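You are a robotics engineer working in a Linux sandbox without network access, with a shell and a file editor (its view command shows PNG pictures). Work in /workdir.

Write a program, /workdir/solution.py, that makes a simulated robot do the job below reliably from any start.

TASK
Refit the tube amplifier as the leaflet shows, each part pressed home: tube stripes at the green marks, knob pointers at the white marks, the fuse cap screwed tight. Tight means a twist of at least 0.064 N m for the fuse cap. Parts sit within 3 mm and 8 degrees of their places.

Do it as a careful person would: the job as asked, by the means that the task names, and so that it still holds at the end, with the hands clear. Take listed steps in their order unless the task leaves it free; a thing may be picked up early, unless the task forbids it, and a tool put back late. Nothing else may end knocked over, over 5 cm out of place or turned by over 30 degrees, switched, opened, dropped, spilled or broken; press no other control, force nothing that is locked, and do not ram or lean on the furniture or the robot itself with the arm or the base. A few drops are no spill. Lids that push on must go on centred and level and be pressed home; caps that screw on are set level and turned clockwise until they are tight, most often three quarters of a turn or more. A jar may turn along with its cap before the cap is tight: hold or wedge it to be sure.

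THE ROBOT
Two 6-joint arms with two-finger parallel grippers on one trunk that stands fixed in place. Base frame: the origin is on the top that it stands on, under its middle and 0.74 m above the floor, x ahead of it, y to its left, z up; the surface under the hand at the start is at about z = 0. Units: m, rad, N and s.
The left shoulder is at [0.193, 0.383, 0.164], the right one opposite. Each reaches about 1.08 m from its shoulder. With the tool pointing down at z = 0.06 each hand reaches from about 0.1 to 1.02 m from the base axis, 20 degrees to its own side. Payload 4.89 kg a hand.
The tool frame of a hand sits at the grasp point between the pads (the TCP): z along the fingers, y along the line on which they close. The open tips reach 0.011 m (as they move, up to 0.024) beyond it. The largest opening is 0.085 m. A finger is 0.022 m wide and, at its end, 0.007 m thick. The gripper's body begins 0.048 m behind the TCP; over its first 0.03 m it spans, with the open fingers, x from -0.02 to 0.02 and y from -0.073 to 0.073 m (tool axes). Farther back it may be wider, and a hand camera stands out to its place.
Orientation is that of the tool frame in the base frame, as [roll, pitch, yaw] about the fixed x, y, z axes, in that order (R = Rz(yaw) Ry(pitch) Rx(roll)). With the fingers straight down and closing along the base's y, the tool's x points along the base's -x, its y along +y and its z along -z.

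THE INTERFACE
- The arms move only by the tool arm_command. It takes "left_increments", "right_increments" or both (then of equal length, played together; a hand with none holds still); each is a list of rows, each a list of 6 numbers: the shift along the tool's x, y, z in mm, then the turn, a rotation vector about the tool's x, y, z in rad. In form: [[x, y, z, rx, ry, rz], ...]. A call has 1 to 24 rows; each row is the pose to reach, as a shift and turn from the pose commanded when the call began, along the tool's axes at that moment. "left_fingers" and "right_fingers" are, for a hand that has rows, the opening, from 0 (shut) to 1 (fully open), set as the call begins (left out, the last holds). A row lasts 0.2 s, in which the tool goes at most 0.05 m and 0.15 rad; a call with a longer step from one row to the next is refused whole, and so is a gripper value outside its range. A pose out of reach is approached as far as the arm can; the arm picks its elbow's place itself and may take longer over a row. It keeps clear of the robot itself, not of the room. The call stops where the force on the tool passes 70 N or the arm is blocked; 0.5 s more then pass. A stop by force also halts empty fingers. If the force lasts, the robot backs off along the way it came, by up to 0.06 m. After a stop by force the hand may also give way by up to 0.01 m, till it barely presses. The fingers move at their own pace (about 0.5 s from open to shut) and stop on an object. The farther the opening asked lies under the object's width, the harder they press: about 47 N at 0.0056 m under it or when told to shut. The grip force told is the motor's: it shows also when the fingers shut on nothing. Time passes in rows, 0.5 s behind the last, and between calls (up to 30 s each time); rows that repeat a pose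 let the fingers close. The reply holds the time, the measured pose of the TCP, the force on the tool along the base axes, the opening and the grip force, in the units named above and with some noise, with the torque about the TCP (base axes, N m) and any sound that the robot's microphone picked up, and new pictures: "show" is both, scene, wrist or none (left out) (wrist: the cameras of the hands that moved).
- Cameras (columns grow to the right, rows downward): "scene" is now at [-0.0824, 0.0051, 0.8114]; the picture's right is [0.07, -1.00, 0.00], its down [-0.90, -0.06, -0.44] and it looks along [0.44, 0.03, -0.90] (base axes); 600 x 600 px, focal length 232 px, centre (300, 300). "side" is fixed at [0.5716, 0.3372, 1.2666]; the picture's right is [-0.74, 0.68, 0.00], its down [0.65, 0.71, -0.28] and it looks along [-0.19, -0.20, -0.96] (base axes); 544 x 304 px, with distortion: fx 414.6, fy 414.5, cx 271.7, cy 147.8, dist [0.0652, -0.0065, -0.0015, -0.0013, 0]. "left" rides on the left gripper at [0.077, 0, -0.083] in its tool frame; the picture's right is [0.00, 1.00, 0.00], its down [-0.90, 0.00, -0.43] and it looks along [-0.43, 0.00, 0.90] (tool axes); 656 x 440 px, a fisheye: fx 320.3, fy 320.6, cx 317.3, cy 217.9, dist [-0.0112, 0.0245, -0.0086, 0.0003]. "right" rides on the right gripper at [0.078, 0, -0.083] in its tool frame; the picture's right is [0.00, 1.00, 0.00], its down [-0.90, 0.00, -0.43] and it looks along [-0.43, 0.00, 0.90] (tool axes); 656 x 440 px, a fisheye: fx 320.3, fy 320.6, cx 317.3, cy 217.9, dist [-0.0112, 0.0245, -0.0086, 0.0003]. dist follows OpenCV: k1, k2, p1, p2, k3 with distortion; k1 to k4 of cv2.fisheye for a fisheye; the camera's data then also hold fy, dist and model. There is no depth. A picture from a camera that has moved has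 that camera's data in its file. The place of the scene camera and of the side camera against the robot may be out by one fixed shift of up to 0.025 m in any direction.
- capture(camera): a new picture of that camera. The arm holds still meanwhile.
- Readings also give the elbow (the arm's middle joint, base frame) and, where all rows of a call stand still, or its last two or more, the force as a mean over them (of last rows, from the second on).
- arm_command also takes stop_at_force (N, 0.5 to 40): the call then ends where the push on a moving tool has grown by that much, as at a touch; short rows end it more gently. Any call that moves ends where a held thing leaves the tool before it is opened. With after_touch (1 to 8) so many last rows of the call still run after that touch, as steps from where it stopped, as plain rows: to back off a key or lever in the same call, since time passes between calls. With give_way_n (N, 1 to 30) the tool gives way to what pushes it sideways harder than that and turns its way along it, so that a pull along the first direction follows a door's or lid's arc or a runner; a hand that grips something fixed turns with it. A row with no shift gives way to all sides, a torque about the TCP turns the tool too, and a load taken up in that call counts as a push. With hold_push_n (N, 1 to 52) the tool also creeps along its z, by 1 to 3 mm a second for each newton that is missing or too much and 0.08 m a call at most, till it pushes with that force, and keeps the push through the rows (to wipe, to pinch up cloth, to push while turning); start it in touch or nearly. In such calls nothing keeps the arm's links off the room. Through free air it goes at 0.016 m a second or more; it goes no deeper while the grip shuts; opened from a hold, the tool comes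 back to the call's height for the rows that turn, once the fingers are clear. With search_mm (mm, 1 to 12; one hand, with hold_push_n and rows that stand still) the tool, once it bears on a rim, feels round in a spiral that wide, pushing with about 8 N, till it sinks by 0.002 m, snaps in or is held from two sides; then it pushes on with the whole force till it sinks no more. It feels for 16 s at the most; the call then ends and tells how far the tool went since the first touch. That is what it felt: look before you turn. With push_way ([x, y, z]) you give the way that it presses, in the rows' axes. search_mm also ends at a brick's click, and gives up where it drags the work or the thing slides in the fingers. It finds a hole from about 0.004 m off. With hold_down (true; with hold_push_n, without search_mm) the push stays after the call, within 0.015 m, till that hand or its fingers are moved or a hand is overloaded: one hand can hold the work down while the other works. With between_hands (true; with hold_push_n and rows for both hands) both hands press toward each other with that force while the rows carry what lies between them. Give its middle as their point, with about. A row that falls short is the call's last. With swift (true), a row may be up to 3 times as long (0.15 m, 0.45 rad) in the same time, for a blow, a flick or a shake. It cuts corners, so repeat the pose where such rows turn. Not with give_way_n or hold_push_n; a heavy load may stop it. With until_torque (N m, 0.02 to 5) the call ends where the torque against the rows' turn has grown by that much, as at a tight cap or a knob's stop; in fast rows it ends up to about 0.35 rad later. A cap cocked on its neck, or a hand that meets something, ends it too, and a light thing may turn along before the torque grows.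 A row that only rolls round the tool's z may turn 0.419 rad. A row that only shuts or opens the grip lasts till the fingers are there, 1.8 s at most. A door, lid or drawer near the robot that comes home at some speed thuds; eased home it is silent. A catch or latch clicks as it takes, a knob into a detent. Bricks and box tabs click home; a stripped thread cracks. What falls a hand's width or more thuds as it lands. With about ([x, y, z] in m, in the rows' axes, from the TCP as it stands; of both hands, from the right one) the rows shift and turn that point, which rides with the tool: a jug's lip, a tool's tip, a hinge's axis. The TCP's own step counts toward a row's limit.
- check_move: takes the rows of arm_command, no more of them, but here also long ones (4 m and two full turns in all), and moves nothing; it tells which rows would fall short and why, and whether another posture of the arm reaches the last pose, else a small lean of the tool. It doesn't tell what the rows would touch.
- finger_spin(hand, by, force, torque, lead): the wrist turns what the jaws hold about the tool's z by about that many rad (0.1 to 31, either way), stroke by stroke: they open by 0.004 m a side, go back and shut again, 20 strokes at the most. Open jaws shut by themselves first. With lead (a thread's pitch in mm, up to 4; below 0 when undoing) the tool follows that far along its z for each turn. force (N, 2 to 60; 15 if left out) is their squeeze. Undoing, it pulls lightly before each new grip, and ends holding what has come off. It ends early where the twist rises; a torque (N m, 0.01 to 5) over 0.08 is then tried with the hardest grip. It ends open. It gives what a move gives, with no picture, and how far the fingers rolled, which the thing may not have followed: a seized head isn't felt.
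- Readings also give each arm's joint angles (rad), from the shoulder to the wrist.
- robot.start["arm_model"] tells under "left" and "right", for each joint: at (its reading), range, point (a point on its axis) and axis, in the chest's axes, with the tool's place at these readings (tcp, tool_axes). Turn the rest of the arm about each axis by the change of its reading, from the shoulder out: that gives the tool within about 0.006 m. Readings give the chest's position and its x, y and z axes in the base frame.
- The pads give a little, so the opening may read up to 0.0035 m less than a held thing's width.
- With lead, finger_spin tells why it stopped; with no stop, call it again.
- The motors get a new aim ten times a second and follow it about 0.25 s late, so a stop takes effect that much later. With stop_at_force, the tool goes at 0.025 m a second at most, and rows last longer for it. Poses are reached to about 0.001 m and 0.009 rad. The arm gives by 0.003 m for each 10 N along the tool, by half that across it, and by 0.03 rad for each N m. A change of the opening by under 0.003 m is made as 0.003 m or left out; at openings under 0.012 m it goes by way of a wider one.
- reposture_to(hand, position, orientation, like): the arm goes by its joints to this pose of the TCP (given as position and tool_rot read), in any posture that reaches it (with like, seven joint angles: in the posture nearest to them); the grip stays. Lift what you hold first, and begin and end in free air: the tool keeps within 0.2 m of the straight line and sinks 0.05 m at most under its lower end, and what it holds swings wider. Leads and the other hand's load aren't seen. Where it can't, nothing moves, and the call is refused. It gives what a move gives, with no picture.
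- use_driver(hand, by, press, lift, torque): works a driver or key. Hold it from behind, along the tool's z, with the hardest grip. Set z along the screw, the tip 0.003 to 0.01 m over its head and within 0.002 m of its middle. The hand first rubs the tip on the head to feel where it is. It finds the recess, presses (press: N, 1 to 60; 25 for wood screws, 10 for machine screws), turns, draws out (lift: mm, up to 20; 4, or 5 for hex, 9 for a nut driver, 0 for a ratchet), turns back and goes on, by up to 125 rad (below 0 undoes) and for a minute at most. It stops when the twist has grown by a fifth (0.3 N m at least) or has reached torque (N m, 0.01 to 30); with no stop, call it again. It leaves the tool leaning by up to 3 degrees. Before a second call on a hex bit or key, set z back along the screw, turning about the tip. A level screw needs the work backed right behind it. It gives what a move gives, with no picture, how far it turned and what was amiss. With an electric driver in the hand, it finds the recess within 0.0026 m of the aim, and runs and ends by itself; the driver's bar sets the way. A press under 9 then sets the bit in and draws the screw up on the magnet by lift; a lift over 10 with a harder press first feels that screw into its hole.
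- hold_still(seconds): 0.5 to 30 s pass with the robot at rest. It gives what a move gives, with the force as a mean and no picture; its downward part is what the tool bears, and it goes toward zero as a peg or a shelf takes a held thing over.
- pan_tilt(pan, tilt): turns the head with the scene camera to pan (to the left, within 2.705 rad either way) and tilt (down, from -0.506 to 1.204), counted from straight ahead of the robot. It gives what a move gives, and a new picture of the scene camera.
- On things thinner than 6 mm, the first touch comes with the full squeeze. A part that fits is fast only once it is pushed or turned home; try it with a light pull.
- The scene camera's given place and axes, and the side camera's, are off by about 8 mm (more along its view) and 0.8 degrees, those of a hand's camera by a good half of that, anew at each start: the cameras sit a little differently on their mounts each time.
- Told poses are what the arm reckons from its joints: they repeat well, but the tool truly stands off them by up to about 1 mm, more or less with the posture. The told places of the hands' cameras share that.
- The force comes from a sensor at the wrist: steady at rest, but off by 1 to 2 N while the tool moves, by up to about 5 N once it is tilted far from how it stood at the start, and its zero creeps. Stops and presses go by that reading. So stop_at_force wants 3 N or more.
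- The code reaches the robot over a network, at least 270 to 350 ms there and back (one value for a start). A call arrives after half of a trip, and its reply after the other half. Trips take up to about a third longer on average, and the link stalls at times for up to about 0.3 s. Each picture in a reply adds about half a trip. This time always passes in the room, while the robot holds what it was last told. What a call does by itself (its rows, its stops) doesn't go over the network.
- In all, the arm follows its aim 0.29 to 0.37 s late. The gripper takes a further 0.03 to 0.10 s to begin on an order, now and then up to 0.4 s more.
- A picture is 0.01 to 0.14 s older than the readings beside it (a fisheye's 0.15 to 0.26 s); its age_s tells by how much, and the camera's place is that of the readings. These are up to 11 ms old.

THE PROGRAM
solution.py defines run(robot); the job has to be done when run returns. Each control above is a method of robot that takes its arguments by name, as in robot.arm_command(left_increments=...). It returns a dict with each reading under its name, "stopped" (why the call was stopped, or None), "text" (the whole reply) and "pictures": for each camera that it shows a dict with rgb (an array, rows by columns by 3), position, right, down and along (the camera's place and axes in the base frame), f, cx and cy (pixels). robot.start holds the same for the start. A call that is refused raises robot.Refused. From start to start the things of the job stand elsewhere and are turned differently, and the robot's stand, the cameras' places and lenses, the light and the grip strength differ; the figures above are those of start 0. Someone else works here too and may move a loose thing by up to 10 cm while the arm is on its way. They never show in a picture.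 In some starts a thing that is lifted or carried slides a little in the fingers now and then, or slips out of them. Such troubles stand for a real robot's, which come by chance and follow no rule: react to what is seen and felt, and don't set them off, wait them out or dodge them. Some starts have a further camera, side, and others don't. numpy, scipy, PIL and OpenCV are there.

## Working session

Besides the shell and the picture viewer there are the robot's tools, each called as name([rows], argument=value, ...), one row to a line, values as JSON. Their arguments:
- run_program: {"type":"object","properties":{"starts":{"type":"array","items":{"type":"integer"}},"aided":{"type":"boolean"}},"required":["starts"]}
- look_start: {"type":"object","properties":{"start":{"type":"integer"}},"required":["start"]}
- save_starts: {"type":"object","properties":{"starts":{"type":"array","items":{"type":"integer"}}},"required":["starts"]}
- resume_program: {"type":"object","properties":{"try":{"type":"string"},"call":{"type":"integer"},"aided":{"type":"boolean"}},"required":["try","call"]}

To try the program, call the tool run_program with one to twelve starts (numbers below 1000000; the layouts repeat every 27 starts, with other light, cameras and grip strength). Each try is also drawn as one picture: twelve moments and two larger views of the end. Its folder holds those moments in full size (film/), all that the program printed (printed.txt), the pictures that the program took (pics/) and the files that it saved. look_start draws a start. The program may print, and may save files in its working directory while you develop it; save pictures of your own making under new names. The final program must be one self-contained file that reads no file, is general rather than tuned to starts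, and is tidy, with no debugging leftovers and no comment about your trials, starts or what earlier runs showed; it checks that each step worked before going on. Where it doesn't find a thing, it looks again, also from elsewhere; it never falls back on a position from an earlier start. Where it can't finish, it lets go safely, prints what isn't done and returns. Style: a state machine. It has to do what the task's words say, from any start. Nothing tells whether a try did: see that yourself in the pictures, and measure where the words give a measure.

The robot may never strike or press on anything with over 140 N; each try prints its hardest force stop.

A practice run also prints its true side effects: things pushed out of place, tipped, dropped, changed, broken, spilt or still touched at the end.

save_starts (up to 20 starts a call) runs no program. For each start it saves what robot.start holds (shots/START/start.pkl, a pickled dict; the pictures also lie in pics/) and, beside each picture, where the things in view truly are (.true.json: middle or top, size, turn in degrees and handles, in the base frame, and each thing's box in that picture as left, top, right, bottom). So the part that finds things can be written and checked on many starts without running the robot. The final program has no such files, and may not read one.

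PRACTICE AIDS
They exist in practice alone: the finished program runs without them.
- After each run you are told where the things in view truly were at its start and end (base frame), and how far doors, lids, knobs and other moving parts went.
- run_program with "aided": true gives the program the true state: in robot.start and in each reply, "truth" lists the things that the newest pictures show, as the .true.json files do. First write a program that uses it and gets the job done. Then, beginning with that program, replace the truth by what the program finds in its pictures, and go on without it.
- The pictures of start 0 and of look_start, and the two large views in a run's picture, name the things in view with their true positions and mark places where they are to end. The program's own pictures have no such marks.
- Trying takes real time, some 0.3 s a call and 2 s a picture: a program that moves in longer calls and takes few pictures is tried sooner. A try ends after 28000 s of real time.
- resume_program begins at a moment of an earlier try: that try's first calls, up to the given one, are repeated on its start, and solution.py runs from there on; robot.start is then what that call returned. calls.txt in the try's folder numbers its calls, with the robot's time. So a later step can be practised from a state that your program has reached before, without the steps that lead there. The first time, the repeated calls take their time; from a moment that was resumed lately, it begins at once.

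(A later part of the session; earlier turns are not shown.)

```bash
cd /workdir && cat src/j_plan.py
```

```text
# ---------------------------------------------------------------- planning

# How far over a part's foot the TCP lies when the part hangs from the fingers, and where they may take it from the side.
TOP_GRIP = {"brown tube": 0.084, "black tube": 0.088, "red tube": 0.068, "capacitor": 0.062, "shield can": 0.077,
            "fuse": 0.0435, "fuse cap": 0.0355, "knob": 0.03}
SIDE_GRIPS = {"brown tube": (25, 45, 70), "black tube": (42, 34, 26, 50, 58, 66, 74, 82), "red tube": (22, 30, 38, 46, 54),
              "capacitor": (16, 10, 22, 30, 38, 46, 52), "shield can": (28, 20, 12, 36, 46, 56, 68)}
MARK_HEADING = {"knob": 0.0, **dict.fromkeys(TUBES, np.pi)}
STRIPE_IN_VIEW, TURN_STEP = np.radians(50), np.radians(14)
SPARES = (16 * MM, 11 * MM, 7 * MM)
RELEASE_SPARE, APPROACH, STAND_OFF = 7 * MM, 0.04, 0.06
ROOMY, TIGHT, DETOUR = 6 * MM, 1.2 * MM, 5.0
MEETING_PLACES = np.array([(0.31, 0.0, 0.31), (0.27, 0.0, 0.33), (0.35, 0.0, 0.35)])
FLOOR = Frame(np.zeros(3), 0.0).box((-1000, -1500, -100), (1500, 1500, -3))
UNSURVEYED = [Frame(np.zeros(3), 0.0).box(*corners) for corners in (((280, -700, 0), (900, 700, 190)), ((610, -700, 0), (900, 700, 280)))]


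def cheapest(options, extra_cost):
    """Of pairs (cost, option), the option that costs least once its extra cost is added, and that total."""
    best, least = None, np.inf
    for cost, option in sorted(options, key=lambda pair: pair[0]):
        if cost >= least:
            break
        total = cost + extra_cost(option)
        if total < least:
            best, least = option, total
    return best, least


def crowding(obstacles, *poses):
    """What it costs to bring a gripper so near to the obstacles; infinite where it would touch them."""
    for pitch, pose in product((20, 7), poses):
        if obstacles.room(pose.points(pitch), TIGHT) < TIGHT:
            return np.inf
    return 3 * (1 - min(obstacles.room(pose.points(7), ROOMY) for pose in poses) / ROOMY) ** 2


def hangs(load):
    """Whether a load points out of the fingers, foot first."""
    return load.axis[2] < -0.9


def mark_in_view(load):
    """Whether the hand's camera sees the mark of a hanging load."""
    return load.mark is not None and (load.kind == "knob" or abs(heading(load.mark)) < STRIPE_IN_VIEW)


def top_grip(hand, part, toward, spare=0.0, tilt=0.0):
    """A grip along a part's axis, with the camera on the side toward this direction."""
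    pose = Pose(hand, part.at(TOP_GRIP[part.kind]), frame_about(-part.axis, toward) @ turn(Y, tilt))
    return replace(pose, opening=grip_width(part.relative(pose)) + spare)


def side_grip(hand, part, way):
    """A grip across a part near its foot, with the fingers pointing this way and the camera beyond the foot."""
    pose = Pose(hand, part.at(SIDE_GRIPS[part.kind][0] * MM), frame_about(way, -part.axis)).backed(6 * MM)
    return replace(pose, opening=grip_width(part.relative(pose)) + SPARES[0])


def carrying(hand, load, part, way):
    """The pose that holds a load where this part is.  The camera of a hanging load, or else the fingers, point this way."""
    axes = frame_about(part.axis, way) @ frame_about(load.axis, X if hangs(load) else Z).T
    return Pose(hand, part.middle - axes @ load.middle, axes, grip_width(load))


def placing(hand, load, foot, angle):
    """The pose that holds a load upright with its foot at this point and its mark, or else the camera, toward this heading."""
    axes = turn(Z, angle) @ frame_about(load.axis, X if load.mark is None else load.mark).T
    return Pose(hand, foot - axes @ load.at(0.0), axes, grip_width(load))


def following(pose, before, after):
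    """A pose that was planned for a part, carried along to where the part is now."""
    swing = Rotation.from_rotvec(np.cross(before.axis, after.axis)).as_matrix()
    return replace(pose, position=after.middle + swing @ (pose.position - before.middle), axes=swing @ pose.axes)


def top_grips(part):
    """Ways to grip a standing part, each with its cost."""
    best = np.pi if part.mark is None else heading(part.mark) + np.pi - MARK_HEADING[part.kind]
    return [(0.4 * abs(off) + 0.4 * rank + 5 * abs(tilt), top_grip(hand, part, level(best + off), spare, tilt))
            for hand, off, (rank, spare), tilt in product(HANDS, np.radians(np.arange(-180, 180, 10)), enumerate(SPARES), (0, 0.17, -0.17, 0.35, -0.35))]


def side_grips(part):
    """Ways to grip a lying part, each with its cost.  The camera is best on the side of the foot."""
    grips = []
    for (order, height), flip, tilt, lean in product(enumerate(SIDE_GRIPS[part.kind]), (0, 1), np.radians([0, 15, -15, 30, -30, 45, -45]),
                                                     np.radians([0, 7, -7, 14, -14])):
        pose = Pose(None, part.at(height * MM), turn(part.axis, lean) @ facing(heading(part.axis) + flip * np.pi, tilt))
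        width = grip_width(part.relative(pose.backed(0.01)))
        for rank, spare in enumerate(SPARES):
            lowest = pose(np.array(list(product((-11 * MM, 11 * MM), (width + spare) / 2 * np.array([-1, 1]) + (-7 * MM, 7 * MM), [finger_reach(width)]))))
            depth = max(6 * MM, (3.2 * MM - lowest[:, 2].min()) / -pose.axes[2, 2])
            if depth < 17.5 * MM:
                cost = 0.1 * order + 0.8 * flip + abs(tilt) + 3 * abs(lean) + 0.4 * rank
                grips += [(cost, replace(pose.backed(depth), hand=hand, opening=width + spare)) for hand in HANDS]
    return grips


def can_take_over(load):
    """Whether a grip from the side leaves the other hand room at the part's top."""
    holder, taker = Pose(None, np.zeros(3), np.eye(3), grip_width(load) + RELEASE_SPARE), top_grip(None, load, Z, SPARES[0])
    return crowding(Obstacles(holder.boxes()), taker, taker.backed(APPROACH)) < 1


class Planner:
    """Chooses poses for the hands that the arms can reach and that keep clear of what is on the bench."""

    def __init__(self, bench):
        self.bench, self.avoided = bench, []
        self.resting = {hand: [Obstacles(link_solids(hand, joints) + poses_at(hand, joints)[0].boxes()) for joints in REST_POSTURES] for hand in HANDS}

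    def avoid(self, pose):
        """Keep away from a pose that did not work out."""
        if pose.joints is not None:
            self.avoided.append(pose)

    def solids(self, leave_out=None):
        if self.bench.rack is None:
            return UNSURVEYED + POST + [FLOOR]
        return self.bench.solids(leave_out) + [FLOOR, self.bench.amplifier.box((450, -1500, 0), (600, 1500, 1500))]

    def obstacles(self, leave_out=None):
        return Obstacles(self.solids(leave_out))

    def clear_rests(self, *poses):
        """The rest postures in which the other arm keeps clear of these poses."""
        hand, joints = poses[0].hand, np.array([pose.joints for pose in poses])
        points = np.array([pose.points(20) for pose in poses])
        return (posture for posture, arm in zip(REST_POSTURES, self.resting[other(hand)])
                if min(arm.room(points, 1.0), arm.link_room(hand, joints, 1.0).min()) > TRAVEL_MARGIN)

    def can_reach(self, obstacles, *poses):
        if any(pose.joints is None for pose in poses):
            return False
        hand, joints = poses[0].hand, np.array([pose.joints for pose in poses])
        return (all(failed.hand != hand or np.abs(joints - failed.joints).max(1).min() > 0.25 for failed in self.avoided)
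                and self_room(hand, joints).min() > SELF_MARGIN / 3 and obstacles.link_room(hand, joints, ROOMY).min() > 0
                and any(True for _ in self.clear_rests(*poses)))

    def cost(self, obstacles, *poses):
        """What it costs to go to these poses of one hand; infinite where it can't."""
        if poses[0].joints is None:
            return np.inf
        cost = crowding(obstacles, *poses)
        if cost == np.inf or not self.can_reach(obstacles, *poses, poses[-1].shifted(0.05 * Z)):
            return np.inf
        hand, joints = poses[0].hand, np.array([pose.joints for pose in poses])
        return cost + max(0.0, 1.5 * (poses[0].position * MIRROR[hand])[1]) + max(0.0, 200 * (SELF_MARGIN - self_room(hand, joints).min()))

    def lifted(self, pose, load):
        """The lowest pose over this one from which the hand can travel."""
        obstacles, points = self.obstacles(), carried_points(pose.opening, load)
        for _ in range(12):
            higher = pose.shifted(0.02 * Z)
            if obstacles.room(pose(points), 1.5 * TRAVEL_MARGIN) > TRAVEL_MARGIN or higher.joints is None:
                break
            pose = higher
        return pose

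    def viewpoint(self, part, angle, tilt, in_sight):
        """A pose from which a camera looks closely at a part, about toward this heading, or None."""
        obstacles, options = self.obstacles(), []
        for hand, off, distance, steeper in product(HANDS, np.radians(np.arange(-180, 180, 20)), (0.18, 0.22, 0.27, 0.33), (0.0, 0.25, 0.5)):
            axes = facing(angle + off, tilt + steeper)
            pose = Pose(hand, part.middle - axes @ (CAMERA_PLACE + distance * CAMERA_AXES[:, 2]), axes)
            options.append((abs(off) + 6 * distance + steeper, pose))
        targets = np.array([part.at(share * part.shape.length) for share in (0.2, 0.5, 0.8)]) + 0.5 * part.shape.radius * Z

        def extra_cost(pose):
            if obstacles.room(pose.points(20), 0.016) < 0.015:
                return np.inf
            return self.cost(obstacles, pose) + 2 * (1 - in_sight(targets, pose(CAMERA_PLACE)).mean())

        return cheapest(options, extra_cost)[0]

    def overview(self, hand, load):
        """A pose from which the camera sees the amplifier's landmarks past the load, or None."""
        obstacles, amplifier, options = self.obstacles(), self.bench.amplifier, []
        side = 0.6 * amplifier.local(self.bench.seat(load.kind, 0.0))[1]
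        for x, off in product((-0.02, 0.03, 0.08), np.radians([0, 25, -25, 50, -50])):
            pose = Pose(hand, amplifier([x, side, 0.2]), facing(amplifier.angle + off, 0.15), grip_width(load))
            options.append((abs(off) + 10 * x, self.lifted(pose, load)))
        return cheapest(options, lambda pose: self.cost(obstacles, pose))[0]

    def grip(self, part, leave_out):
        """The best grip on a loose part, or None, and its cost.  A grip that doesn't lead on to the seat costs a detour."""
        obstacles = self.obstacles(leave_out)

        def extra_cost(pose):
            cost, load = self.cost(obstacles, pose, pose.backed(APPROACH / 2), pose.backed(APPROACH)), part.relative(pose)
            if cost == np.inf or (self.seating(pose.hand, load, obstacles) if hangs(load) else can_take_over(load)):
                return cost
            return cost + DETOUR

        return cheapest(top_grips(part) if part.is_upright else side_grips(part), extra_cost)

    def seating_cost(self, hand, load, angle, obstacles):
        pose = placing(hand, load, self.bench.seat(load.kind, RELEASE_Z[load.kind]), angle).opened(RELEASE_SPARE)
        return self.cost(obstacles, pose, pose.shifted(0.05 * Z))

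    def seating(self, hand, load, obstacles):
        """The headings for placing a load on its seat, or an empty list.  A cap has several, through which it turns clockwise."""
        ahead = self.bench.amplifier.angle
        if load.kind == "fuse cap":
            angles = ahead - np.radians(np.arange(0, 720, 5))
            free = np.tile([self.seating_cost(hand, load, angle, obstacles) < 1.5 for angle in angles[:72]], 2)
            arcs = [angles[run][:24] for run in ndimage.find_objects(ndimage.label(free)[0])]
            arc = max(arcs, key=lambda arc: min(len(arc), 20) - np.cos(arc[0] - ahead), default=[])
            return list(np.linspace(arc[0], arc[-1], int(np.ptp(arc) / TURN_STEP) + 2)) if len(arc) > 3 else []
        if load.kind not in MARK_HEADING:
            options = [(0.5 * abs(off), ahead + np.pi + off) for off in np.radians(np.arange(-180, 180, 10))]
        else:
            options = [(0.0, ahead + MARK_HEADING[load.kind])] if mark_in_view(load) else []
        best = cheapest(options, lambda angle: self.seating_cost(hand, load, angle, obstacles))[0]
        return [] if best is None else [best]

    def meeting(self, hand, load):
        """The pose in which a hand holds its load out and the one in which the other hand would take it, or None.

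        The hands form a V: the part slants up toward the one at its top, and the other points down at its side."""
        obstacles, toward = self.obstacles(), MIRROR[hand][1] * (-Y if hangs(load) else Y)
        axis, way = unit(toward + Z), unit(toward - Z)
        for place in MEETING_PLACES:
            part = Part(load.kind, place - load.shape.length / 2 * axis, axis)
            holding = carrying(hand, load, part, way)
            taking = side_grip(other(hand), part, way) if hangs(load) else top_grip(other(hand), part, way, SPARES[0])
            if all(self.can_reach(obstacles, pose, pose.backed(STAND_OFF)) and crowding(obstacles, pose) == 0 for pose in (holding, taking)):
                return holding, taking
        return None

    def taking(self, holder, part, toward):
        """The grip on the top of a part that the holder holds out, with the camera as near to this side as there is room for."""
        obstacles = Obstacles(holder.opened(RELEASE_SPARE).boxes() + link_solids(holder.hand, holder.joints))
        best = top_grip(other(holder.hand), part, toward, SPARES[0])
        options = [(abs(off), best.rolled(off)) for off in np.radians(np.arange(-180, 180, 10))]

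        def extra_cost(pose):
            way = [pose.backed(share * STAND_OFF) for share in (0, 0.5, 1)]
            return crowding(obstacles, *way) if self.can_reach(obstacles, *way) else np.inf

        return cheapest(options, extra_cost)[0]

    def setting_down(self, hand, load):
        """A pose that puts a load in a free hole of the rack or on a bare patch of the table, and the part there; or None."""
        bench, obstacles, shape = self.bench, self.obstacles(), load.shape
        if hangs(load) and load.kind in RACK_FLOOR:
            places = [(0.0, standing(load.kind, hole, RACK_FLOOR[load.kind]).middle) for hole in bench.free_holes()]
        else:
            points = table_points(0.02, MAP_STEP)[::12, ::12]
            bare = (ndimage.distance_transform_edt(bench.bare & bench.top) * MAP_STEP)[::12, ::12]
            room = np.minimum(Obstacles(bench.solids()).distances(points, 0.12), bare + 0.03)
            height = shape.length / 2 if hangs(load) else shape.support(shape.resting_rise)
            places = [(20 * (0.12 - clear) + 2 * gap(point, (0.35, 0)), at_height(point, height))
                      for point, clear in zip(points.reshape(-1, 3), room.ravel()) if clear > shape.length / 2 + 0.02]
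        options = []
        for (cost, middle), angle, drop in product(sorted(places, key=lambda pair: pair[0])[:150], np.radians(np.arange(-180, 180, 45)), (0, 0.01, 0.025)):
            axis = Z if hangs(load) else turn(np.cross(level(angle), Z), shape.resting_rise) @ level(angle)
            pose = carrying(hand, load, Part(load.kind, middle, axis), -level(angle) if hangs(load) else -Z)
            options.append((cost + 0.1 * abs(angle) + 800 * drop, (pose.shifted(drop * Z), load.moved(pose))))

        def extra_cost(option):
            pose, part = option[0].opened(SPARES[0]), option[1]
            if self.cost(obstacles, pose, pose.backed(APPROACH)) > 2:
                return np.inf
            return 1.0 * (self.grip(part, None)[1] > DETOUR)

        return cheapest(options, extra_cost)[0]

    def nudge(self, part):
        """The first and last pose of shut fingers that push a lying part lengthwise to where it can be gripped, and the part there."""
        obstacles = self.obstacles(part)
        body = np.vstack([solid.skin() for solid in part.solids()])
        for distance, skew, end in product(np.arange(0.02, 0.17, 0.02), np.radians([0, 6, -6, 14, -14, 22, -22]), (-1, 1)):
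            way = level(heading(end * part.axis) + skew)
            passed = body + np.linspace(0, distance, 9)[:, None, None] * way
            pushed = replace(part, middle=part.middle + distance * way)
            if obstacles.room(passed[passed[..., 2] > 2 * MM], MM) < -3 * MM or not read_map(self.bench.top, pushed.middle):
                continue
            behind = at_height(part.middle - (part.shape.length / 2 + 0.019) * way, 8 * MM)
            options = [(2 * abs(lean) + abs(rake), Pose(hand, behind, turn(np.cross(Z, way), rake) @ facing(heading(way) + side, lean), 0.0).backed(finger_reach(0.0)))
                       for hand, side, lean, rake in product(HANDS, (np.pi / 2, -np.pi / 2), np.radians(np.arange(-30, 31, 6)), np.radians([0, -15, -30]))]
            stroke = lambda first: [first.shifted(share * (distance + 0.01) * way) for share in np.linspace(0, 1, 5)]
            first = cheapest(options, lambda pose: self.cost(obstacles, *stroke(pose)))[0]
            if first and self.grip(pushed, part)[0]:
                return first, stroke(first)[-1], pushed
        return None
```

View /workdir/v/a.png

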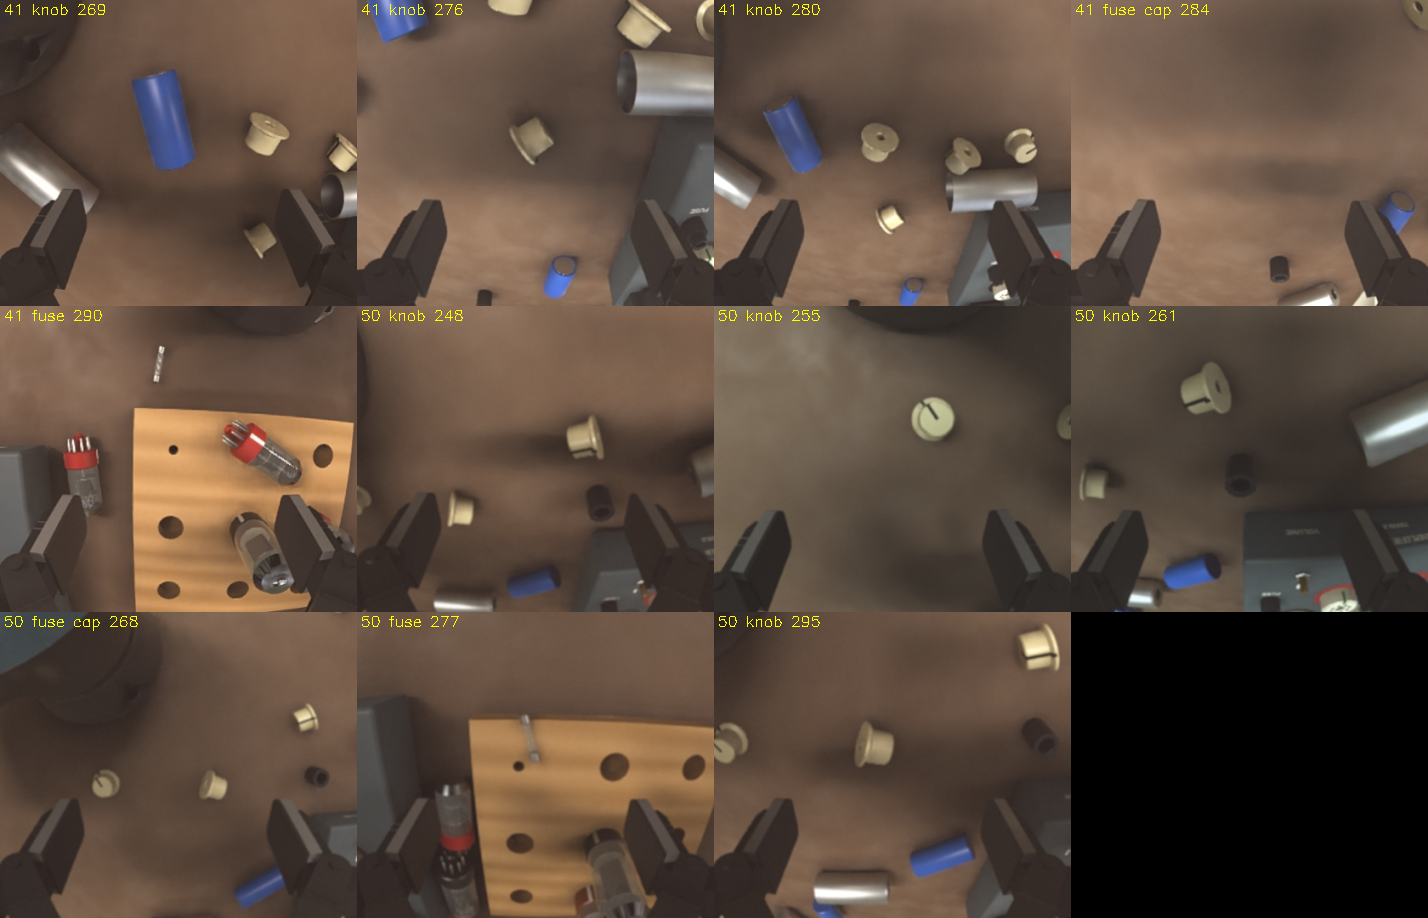

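```bash
cd /workdir && cat src/f_fit.py
```

```text
# ---------------------------------------------------------------- fitting a part's shape to pictures

TWO_ENDED = ("capacitor", "shield can")
FOOT_BLUENESS, HOLE_CONTRAST, STRIPE_CONTRAST, POINTER_CONTRAST = 0.48, 0.5, 0.3, 0.15
EDGE_WEIGHT, SLIDE_GAIN = 0.3, 1.22
# Shifts along the tool's x, y and z and turns about its x and y: those that a grip leaves open, and those of a slide.
GRIP_DOUBT = np.array([1 * MM, 0.3 * MM, 0.6 * MM, 0.01, 0.008])
SLIDE_SPREAD = np.array([3 * MM, 0.3 * MM, 3 * MM, 0.01, 0.06])
SWINGS = (-0.9, -0.6, -0.3, 0.3, 0.6, 0.9)


def spun(vectors, angles):
    """Vectors of the xz plane, turned about z."""
    return vectors[..., :1] * level(angles) + vectors[..., 2:] * Z


def unhidden(shape, points, viewer):
    """Which points of a shape's skin the shape itself doesn't hide; all in the shape's own axes."""
    towards = points[:, None] + unit(viewer - points)[:, None] * np.arange(4, 60, 4)[:, None] * MM
    return (np.hypot(towards[..., 0], towards[..., 1]) > shape.radius_at(towards[..., 2]) - 1.5 * MM).all(1)


def edges(shape, viewer, crisp):
    """The edges of a shape as seen from a point of its xz plane: places, the ways out across them, the colours inside.

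    The crisp ones leave out the glass, take in what has no colour of its own, and follow the rims more closely."""
    corners, slopes, normals = shape.corners, shape.slopes, shape.normals
    paints, found = [None if colour == ("glass" if crisp else "mirror") else colour for colour in shape.colours], []
    for k, colour in enumerate(paints):
        count = int((shape.heights[k + 1] - shape.heights[k]) / (3 * MM))
        if colour and count:
            stations = np.linspace(corners[k], corners[k + 1], 2 * count + 1)[1::2]
            cosine = (stations[:, 0] - normals[k, 2] / normals[k, 0] * (viewer[2] - stations[:, 2])) / (viewer[0] + 1e-9)
            stations, angles = stations[np.abs(cosine) < 1], np.arccos(cosine[np.abs(cosine) < 1])
            for side in (angles, -angles):
                found += [(p, n, colour) for p, n in zip(spun(stations, side), spun(normals[k], side))]
        if k and shape.radii[k] > 0:
            before = paints[k - 1]
            angles = np.linspace(0, 2 * np.pi, max(12, int(shape.radii[k] * (6 if crisp else 2) / MM)), endpoint=False)
            rim = spun(corners[k], angles)
            rays = unit(viewer - rim)
            lower, upper = ((spun(normals[j], angles) * rays).sum(-1) > 0.03 for j in (k - 1, k))
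            across = unit(np.cross(level(angles + np.pi / 2), rays))
            for inside, shown, outward in ((before, lower & ~(upper & (before == colour)), slopes[k - 1]),
                                           (colour, upper & ~(lower & bool(before)), -slopes[k])):
                ways = across * np.sign((across * spun(outward, angles)).sum(-1, keepdims=True))
                found += [(p, n, inside) for p, n in zip(rim[shown], ways[shown]) if inside]
    points, ways, colours = (np.array(column) for column in zip(*found))
    seen = unhidden(shape, points, viewer)
    return points[seen], ways[seen], colours[seen]


def spots(shape, viewer):
    """Places on the faces of a shape that have its telling colour and are turned to the viewer."""
    angles = np.linspace(0, 2 * np.pi, 12, endpoint=False)
    found = [np.zeros((0, 3))]
    for k in np.flatnonzero(np.array(shape.colours) == shape.telling):
        for share in (0.45, 0.75):
            ring = spun(shape.corners[k] + share * (shape.corners[k + 1] - shape.corners[k]), angles)
            found.append(ring[(spun(shape.normals[k], angles) * unit(viewer - ring)).sum(-1) > 0.25])
    points = np.vstack(found)
    return points[unhidden(shape, points, viewer)]


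class Evidence:
    """How well one view bears out poses of a part that lie near its present one."""

    def __init__(self, view, part, in_sight, crisp=False):
        axes = frame_about(part.axis, view.place - part.middle)
        viewer = (view.place - part.middle) @ axes
        visible = lambda local: view.shows(part.middle + local @ axes.T) & in_sight(part.middle + local @ axes.T, view.place)
        points, ways, colours = edges(part.shape, viewer, crisp)
        seen, faces = visible(points), spots(part.shape, viewer)
        self.view, self.points, self.colours = view, points[seen] @ axes.T, colours[seen]
        self.telling, self.spots = part.shape.telling, faces[visible(faces)] @ axes.T
        places = part.middle + self.points
        self.ways = unit(view.pixel(places + 0.1 * MM * ways[seen] @ axes.T) - view.pixel(places))
        self.pixel_size = np.linalg.norm(part.middle - view.place) / view.focal[0]
        self.share = seen.mean()
        self.weight = self.share * (MM / self.pixel_size) ** 2

    def edge_scores(self, middles, turns, blur):
        """Each edge counts for its contrast, and for having the right colour inside and not outside."""
        view = self.view
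        pixels = view.pixel(middles[:, None] + self.points @ turns)
        total = 0.0
        for reach in (max(1.0, 0.4 * blur / self.pixel_size), max(2.0, blur / self.pixel_size)):
            inside, outside = pixels - reach * self.ways, pixels + reach * self.ways
            contrast = np.linalg.norm((view.read(view.tint, inside) - view.read(view.tint, outside)) / (0.12, 0.12, 0.4), axis=-1)
            total = total + (contrast / (1 + contrast)).sum(1)
            for colour in COLOURS.keys() & self.colours:
                image, chosen = view.likeness(colour), self.colours == colour
                total = total + (view.read(image, inside[:, chosen]) - 0.8 * view.read(image, outside[:, chosen])).sum(1)
        return total / (4 * len(self.points))

    def spot_likeness(self, middles, turns):
        return self.view.sample(self.view.likeness(self.telling), middles[:, None] + self.spots @ turns)

    def nearest_edges(self, points):
        """Where the picture's steepest slopes lie next to the edges at these points, and from 0 to 1 how clear they are."""
        pixels, steps = self.view.pixel(points), np.arange(-4.5, 4.6, 0.5)
        lines = pixels[:, None] + steps[:, None] * self.ways[:, None]
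        colours = np.mean([self.view.read(self.view.rgb, lines + side * self.ways[:, None, ::-1] * (1, -1)) for side in (-1, 0, 1)], 0)
        slopes = np.linalg.norm(colours[:, 3:] - colours[:, :-3], axis=-1) / (colours.mean((1, 2))[:, None] + 0.1)
        steps = steps[3:] - 0.75
        best = np.clip((slopes * np.exp(-steps ** 2 / 8)).argmax(1), 1, len(steps) - 2)
        before, top, after = (slopes[np.arange(len(best)), best + k] for k in (-1, 0, 1))
        found = steps[best] + np.clip(0.25 * (before - after) / np.minimum(before - 2 * top + after, -1e-6), -0.5, 0.5)
        return pixels + found[:, None] * self.ways, top ** 2 / (top ** 2 + 0.2 ** 2)


def always(points, eye):
    return np.ones(len(points), bool)


def narrow_down(score, offsets, spread, rounds, count=120):
    """Sample offsets around these, keep the best and sample again more narrowly.  Returns them, the spread and the score."""
    random = np.random.default_rng(rounds)
    for _ in range(rounds):
        trials = offsets + random.normal(size=(count, len(offsets))) @ spread.T
        scores = score(trials)
        best = np.argsort(-scores)[:count // 8]
        offsets = trials[best].mean(0)
        spread = np.linalg.cholesky(np.cov(trials[best].T) + 0.12 * spread @ spread.T)
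    return offsets, spread, float(scores[best].mean())


def rate(part, evidence, middles, axes):
    """How well the evidence about a part bears out these poses near its own."""
    turns = Rotation.from_rotvec(np.cross(axes, part.axis)).as_matrix()
    blur = min(np.linalg.norm(middles.std(0)), 0.7 * part.shape.radius)
    edge_score = np.average([e.edge_scores(middles, turns, blur) for e in evidence], 0, [e.weight for e in evidence])
    likeness = np.hstack([e.spot_likeness(middles, turns) for e in evidence])
    return edge_score + 0.15 * (likeness - 0.5).sum(1) / (likeness.shape[1] + 1)


def gather(part, views, in_sight, crisp=False):
    """The evidence of the views that show a part best."""
    return sorted((e for e in (Evidence(view, part, in_sight, crisp) for view in views) if e.share > 0.2), key=lambda e: -e.weight)[:4]


def fit(part, views, freedom, spread, doubt, in_sight=always, stages=(2, 3, 4), crisp=False):
    """The pose of a part that agrees best with the views.

    freedom gives middles and axes for rows of offsets from a part's pose, spread is how widely to sample these
    at first, and doubt the offsets that cost a hundredth of the score."""
    def score(trials):
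        return rate(part, evidence, *freedom(start, trials)) - 0.01 * ((trials / doubt) ** 2).sum(1)

    start, offsets, spread = part, np.zeros(len(spread)), np.diag(np.array(spread, float))
    views = [view for view in views if view.shows(np.array([part.at(0.0), part.middle, part.at(part.shape.length)])).any()]
    views = sorted(views, key=lambda view: np.linalg.norm(view.place - part.middle))[:6]
    for rounds in stages:
        evidence = gather(part, views, in_sight, crisp)
        if not evidence:
            return replace(part, score=0.0)
        offsets, spread, best = narrow_down(score, offsets, spread, rounds)
        (middle,), (axis,) = freedom(start, offsets[None])
        part, views = replace(part, middle=middle, axis=axis, score=best), [e.view for e in evidence]
    return part


def polish(part, views, freedom, doubt, in_sight=always):
    """A part, moved till its edges lie on those of the pictures to a fraction of a pixel.

    Its offsets are doubted as they grow beyond the given sizes."""
    def places(offsets):
        (middle,), (axis,) = freedom(part, offsets[None])
        return [middle + e.points @ turn(np.cross(axis, part.axis), 1.0) for e in evidence]

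    def errors(offsets):
        misses = np.concatenate([((e.view.pixel(points) - pixels) * e.ways).sum(1) for e, points, pixels in zip(evidence, places(offsets), found)])
        return np.r_[np.sign(misses) * np.sqrt(EDGE_WEIGHT * np.concatenate(clear) * np.log1p((misses / 0.5) ** 2)), offsets / doubt]

    offsets, evidence = np.zeros(len(doubt)), gather(part, views, in_sight, crisp=True)
    for _ in range(4 if evidence else 0):
        found, clear = zip(*[e.nearest_edges(points) for e, points in zip(evidence, places(offsets))])
        offsets = least_squares(errors, offsets, x_scale=doubt, max_nfev=8).x
    (middle,), (axis,) = freedom(part, offsets[None])
    return replace(part, middle=middle, axis=axis)


def agreement(part, views, in_sight):
    """The share of a part's edges that the pictures show clearly, and within about a pixel of their places."""
    shares = []
    for e in gather(part, views, in_sight, crisp=True):
        pixels, clear = e.nearest_edges(part.middle + e.points)
        shares.append(np.mean(clear * np.exp(-0.8 * ((pixels - e.view.pixel(part.middle + e.points)) ** 2).sum(1))))
    return np.mean(shares or 0.0)


def best_polished(guesses, views, freedom, doubt, in_sight):
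    return max((polish(guess, views, freedom, doubt, in_sight) for guess in guesses), key=lambda part: agreement(part, views, in_sight))


def resting(part, offsets):
    """The poses of a part that lies or leans on a level floor, for shifts along x and y and changes of its heading and rise."""
    rise = np.arcsin(part.axis[2])
    rises = rise + offsets[:, 3]
    axes = level(heading(part.axis) + offsets[:, 2]) * np.cos(rises[:, None]) + Z * np.sin(rises[:, None])
    return part.middle + np.c_[offsets[:, :2], part.shape.support(rises) - part.shape.support(rise)], axes


def upright(part, offsets):
    """The poses of a standing part, for shifts along x and y."""
    return part.middle + np.c_[offsets, np.zeros(len(offsets))], np.tile(part.axis, (len(offsets), 1))


def fit_resting(part, views, reach, in_sight=always, lean=0.01):
    return fit(part, views, resting, (reach, reach, 25 * reach, lean), (0.03, 0.03, 1.0, 3 * lean), in_sight)


def fit_upright(part, views, reach, in_sight=always):
    return fit(part, views, upright, (reach, reach), (3 * reach, 3 * reach), in_sight)


def fit_held(part, tool, views):
    """Fit a part between the pads of a tool with this pose.

    It is taken to sit nearly as it was gripped, unless the pictures agree much better with a slide or a swing."""
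    def between_pads(part, offsets):
        return part.middle + offsets[:, :3] @ tool.axes.T, Rotation.from_rotvec(offsets[:, 3:] @ tool.axes.T[:2]).apply(part.axis)

    def swung(angle):
        swing, pivot = turn(tool.axes[:, 1], angle), tool(0.012 * Z)
        return replace(part, middle=pivot + swing @ (part.middle - pivot), axis=swing @ part.axis, blank=part.blank @ swing.T,
                       mark=None if part.mark is None else swing @ part.mark)

    in_sight = clear_of(tool.pads())
    kept = polish(part, views, between_pads, GRIP_DOUBT, in_sight)
    if part.kind == "fuse":
        return kept
    spread = SLIDE_SPREAD * (1, 1, 1, 1, min(1.0, part.shape.length / 0.06))
    guesses = [fit(part, views, between_pads, reach * spread, 4 * spread, in_sight, (3, 4), crisp) for reach, crisp in product((0.7, 1.5), (False, True))]
    swings = [fit(swung(angle), views, between_pads, SLIDE_SPREAD, 4 * SLIDE_SPREAD, in_sight, (3, 3))
              for angle in SWINGS if abs(part.axis @ tool.axes[:, 2]) < 0.9]
    slid = best_polished(guesses + [part] + sorted(swings, key=lambda guess: guess.score)[-2:], views, between_pads, spread, in_sight)
    return slid if agreement(slid, views, in_sight) > SLIDE_GAIN * agreement(kept, views, in_sight) else kept


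def fit_plate(views, colour, corners, frame, reach, swing):
    """The frame in which a flat four-cornered face of this colour stands, and how well its edges show."""
    corners, share = np.array(corners) * MM, np.linspace(0.05, 0.95, 10)[:, None]
    sides = np.roll(corners, -1, 0) - corners
    edge = np.vstack([corner + share * side for corner, side in zip(corners, sides)])
    inward = np.repeat(unit(np.roll(sides, -1, 0)), len(share), 0)

    def score(trials):
        blur = np.clip(1.5 * trials[:, :2].std(0).max(), 2 * MM, 0.08)
        turns = Rotation.from_rotvec((frame.angle + trials[:, 2:]) * Z).as_matrix().transpose(0, 2, 1)
        total, seen = 0.0, 0.0
        for depth in (blur, 0.4 * blur):
            inside, outside = (frame.origin + (trials * (1, 1, 0))[:, None] + (edge + d * inward) @ turns for d in (depth, -depth))
            for view in views:
                a, b, image = view.pixel(inside), view.pixel(outside), view.likeness(colour)
                both = view.read(view.open_pixels, a) * view.read(view.open_pixels, b)
                total, seen = total + (both * (view.read(image, a) - view.read(image, b))).sum(1), seen + both.sum(1)
        return total / (seen.max() + 1)

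    views = sorted(views, key=lambda view: -view.shows(frame(edge)).sum())[:8]
    offsets, _, best = narrow_down(score, np.zeros(3), np.diag([reach, reach, swing]), 11, 200)
    return Frame(frame.origin + offsets * (1, 1, 0), frame.angle + offsets[2]), best


def read_stripe(part, view, in_sight):
    """A tube with what this view shows of its white stripe.

    Where the base mirrors the lamps overhead it tells nothing, since a glint looks much like a stripe."""
    shape, axes = part.shape, frame_about(part.axis, view.place - part.middle)
    angles, base = np.radians(np.arange(-120, 121)), shape.colours.index("glass")
    line = np.linspace(shape.corners[base - 1] + 2.5 * MM * Z, shape.corners[base] - 2.5 * MM * Z, 8)
    points, sides = part.middle + spun(line[:, None], angles) @ axes.T, level(angles) @ axes.T
    rays = unit(view.place - points)
    slant = (sides * rays).sum(-1)
    seen = view.shows(points) & in_sight(points.reshape(-1, 3), view.place).reshape(8, -1)
    seen &= (slant > 0.12) & (2 * slant * sides[:, 2] - rays[..., 2] < 0.3)
    light = np.ma.masked_array(view.sample(view.tint, points)[..., 1:].sum(-1), ~seen | (seen.sum(0) < 3))
    profile = np.ma.median(light, 0).filled(np.nan)
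    mean = np.convolve(profile, np.ones(9) / 9, "same")
    rise = mean[20:-20] - np.maximum(mean[4:-36], mean[36:-4])
    if not (rise > STRIPE_CONTRAST).any():
        blank = sides[20:-20][np.isfinite(rise)][5:-5:5]
        refuted = part.mark is not None and (blank @ part.mark > 0.97).sum() > 4
        return replace(part, mark=None if refuted else part.mark, blank=np.vstack([part.blank, blank]))
    best = 20 + np.nanargmax(rise)
    window = slice(best - 16, best + 17)
    excess = np.nan_to_num(profile[window] - mean[best] + 0.7 * np.nanmax(rise)).clip(1e-9)
    return replace(part, mark=axes @ level(np.average(angles[window], weights=excess)))


def read_pointer(part, view):
    """A knob with the direction of the dark bar on its top."""
    def darkness(angle):
        way = axes @ level(angle)
        strip = grid(part.at(part.shape.length) + 5.5 * MM * way, np.cross(part.axis, way), way, 5 * MM, 3.5 * MM, step)
        light = ndimage.gaussian_filter(view.sample(view.tint, strip)[..., 2], 1.5)
        return np.minimum(light[:, :-20], light[:, 20:]) - light[:, 10:-10]

    axes, step = frame_about(part.axis), 0.2 * MM
    angle = max(np.radians(np.arange(0, 360, 6)), key=lambda angle: darkness(angle).mean(0).max())
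    for _ in range(2):
        dark = darkness(angle)
        if dark.mean(0).max() < POINTER_CONTRAST:
            return part
        weights = (dark - 0.5 * dark.max(1, keepdims=True)).clip(1e-9)
        middles = weights @ np.arange(dark.shape[1]) / weights.sum(1)
        angle += np.arctan(np.polyfit(np.arange(len(dark)), middles, 1, w=dark.max(1).clip(1e-3))[0])
    return replace(part, mark=axes @ level(angle))


def topness(kind, view, end, axes):
    """From 1 where an end looks like a top to -1 where it looks like a foot.

    The top of a can has a small hole and its foot is wide open; only the foot of a capacitor is blue."""
    circle = level(np.linspace(0, 2 * np.pi, 24, endpoint=False)) @ axes.T
    if kind == "capacitor":
        return np.tanh(5 * (FOOT_BLUENESS - np.median(view.sample(view.tint, end + 4 * MM * circle) @ (-1, 1, -0.3))))
    middles = end + np.array(list(product(np.arange(-3, 3.1, 0.5), np.arange(-1, 1.1, 0.5)))) @ axes.T[:2] * MM
    rings = view.sample(view.tint, middles[:, None, None] + np.array([2.5, 5.8, 9.8, 13])[:, None, None] * MM * circle)
    inner, rim, outer = np.median(np.linalg.norm(np.diff(rings, axis=1) / (0.1, 0.1, 0.3), axis=-1), -1).T
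    return np.tanh(2 * ((rim - (inner + outer) / 2).max() - HOLE_CONTRAST))


def read_end(part, view, in_sight):
    """A can or capacitor with what this view shows of its nearer end, its axis reversed if the views so far call for it."""
    side = np.sign((view.place - part.middle) @ part.axis)
    end, axes = part.middle + side * part.shape.length / 2 * part.axis, frame_about(part.axis, view.place - part.middle)
    slant, face = unit(view.place - end) @ part.axis, end + 7 * MM * np.vstack([axes.T[:2], -axes.T[:2]])
    if side * slant < 0.3 or not (view.shows(face) & in_sight(face, view.place)).all():
        return part
    part = replace(part, certainty=part.certainty + slant * topness(part.kind, view, end, axes))
    return part if part.certainty >= 0 else part.reversed()


def read_details(part, view, in_sight=always):
    """The part with what this view shows of its stripe, its pointer or its ends."""
    if part.kind in TUBES:
        return read_stripe(part, view, in_sight)
    if part.kind in TWO_ENDED:
        return read_end(part, view, in_sight)
    return read_pointer(part, view) if part.kind == "knob" else part
```

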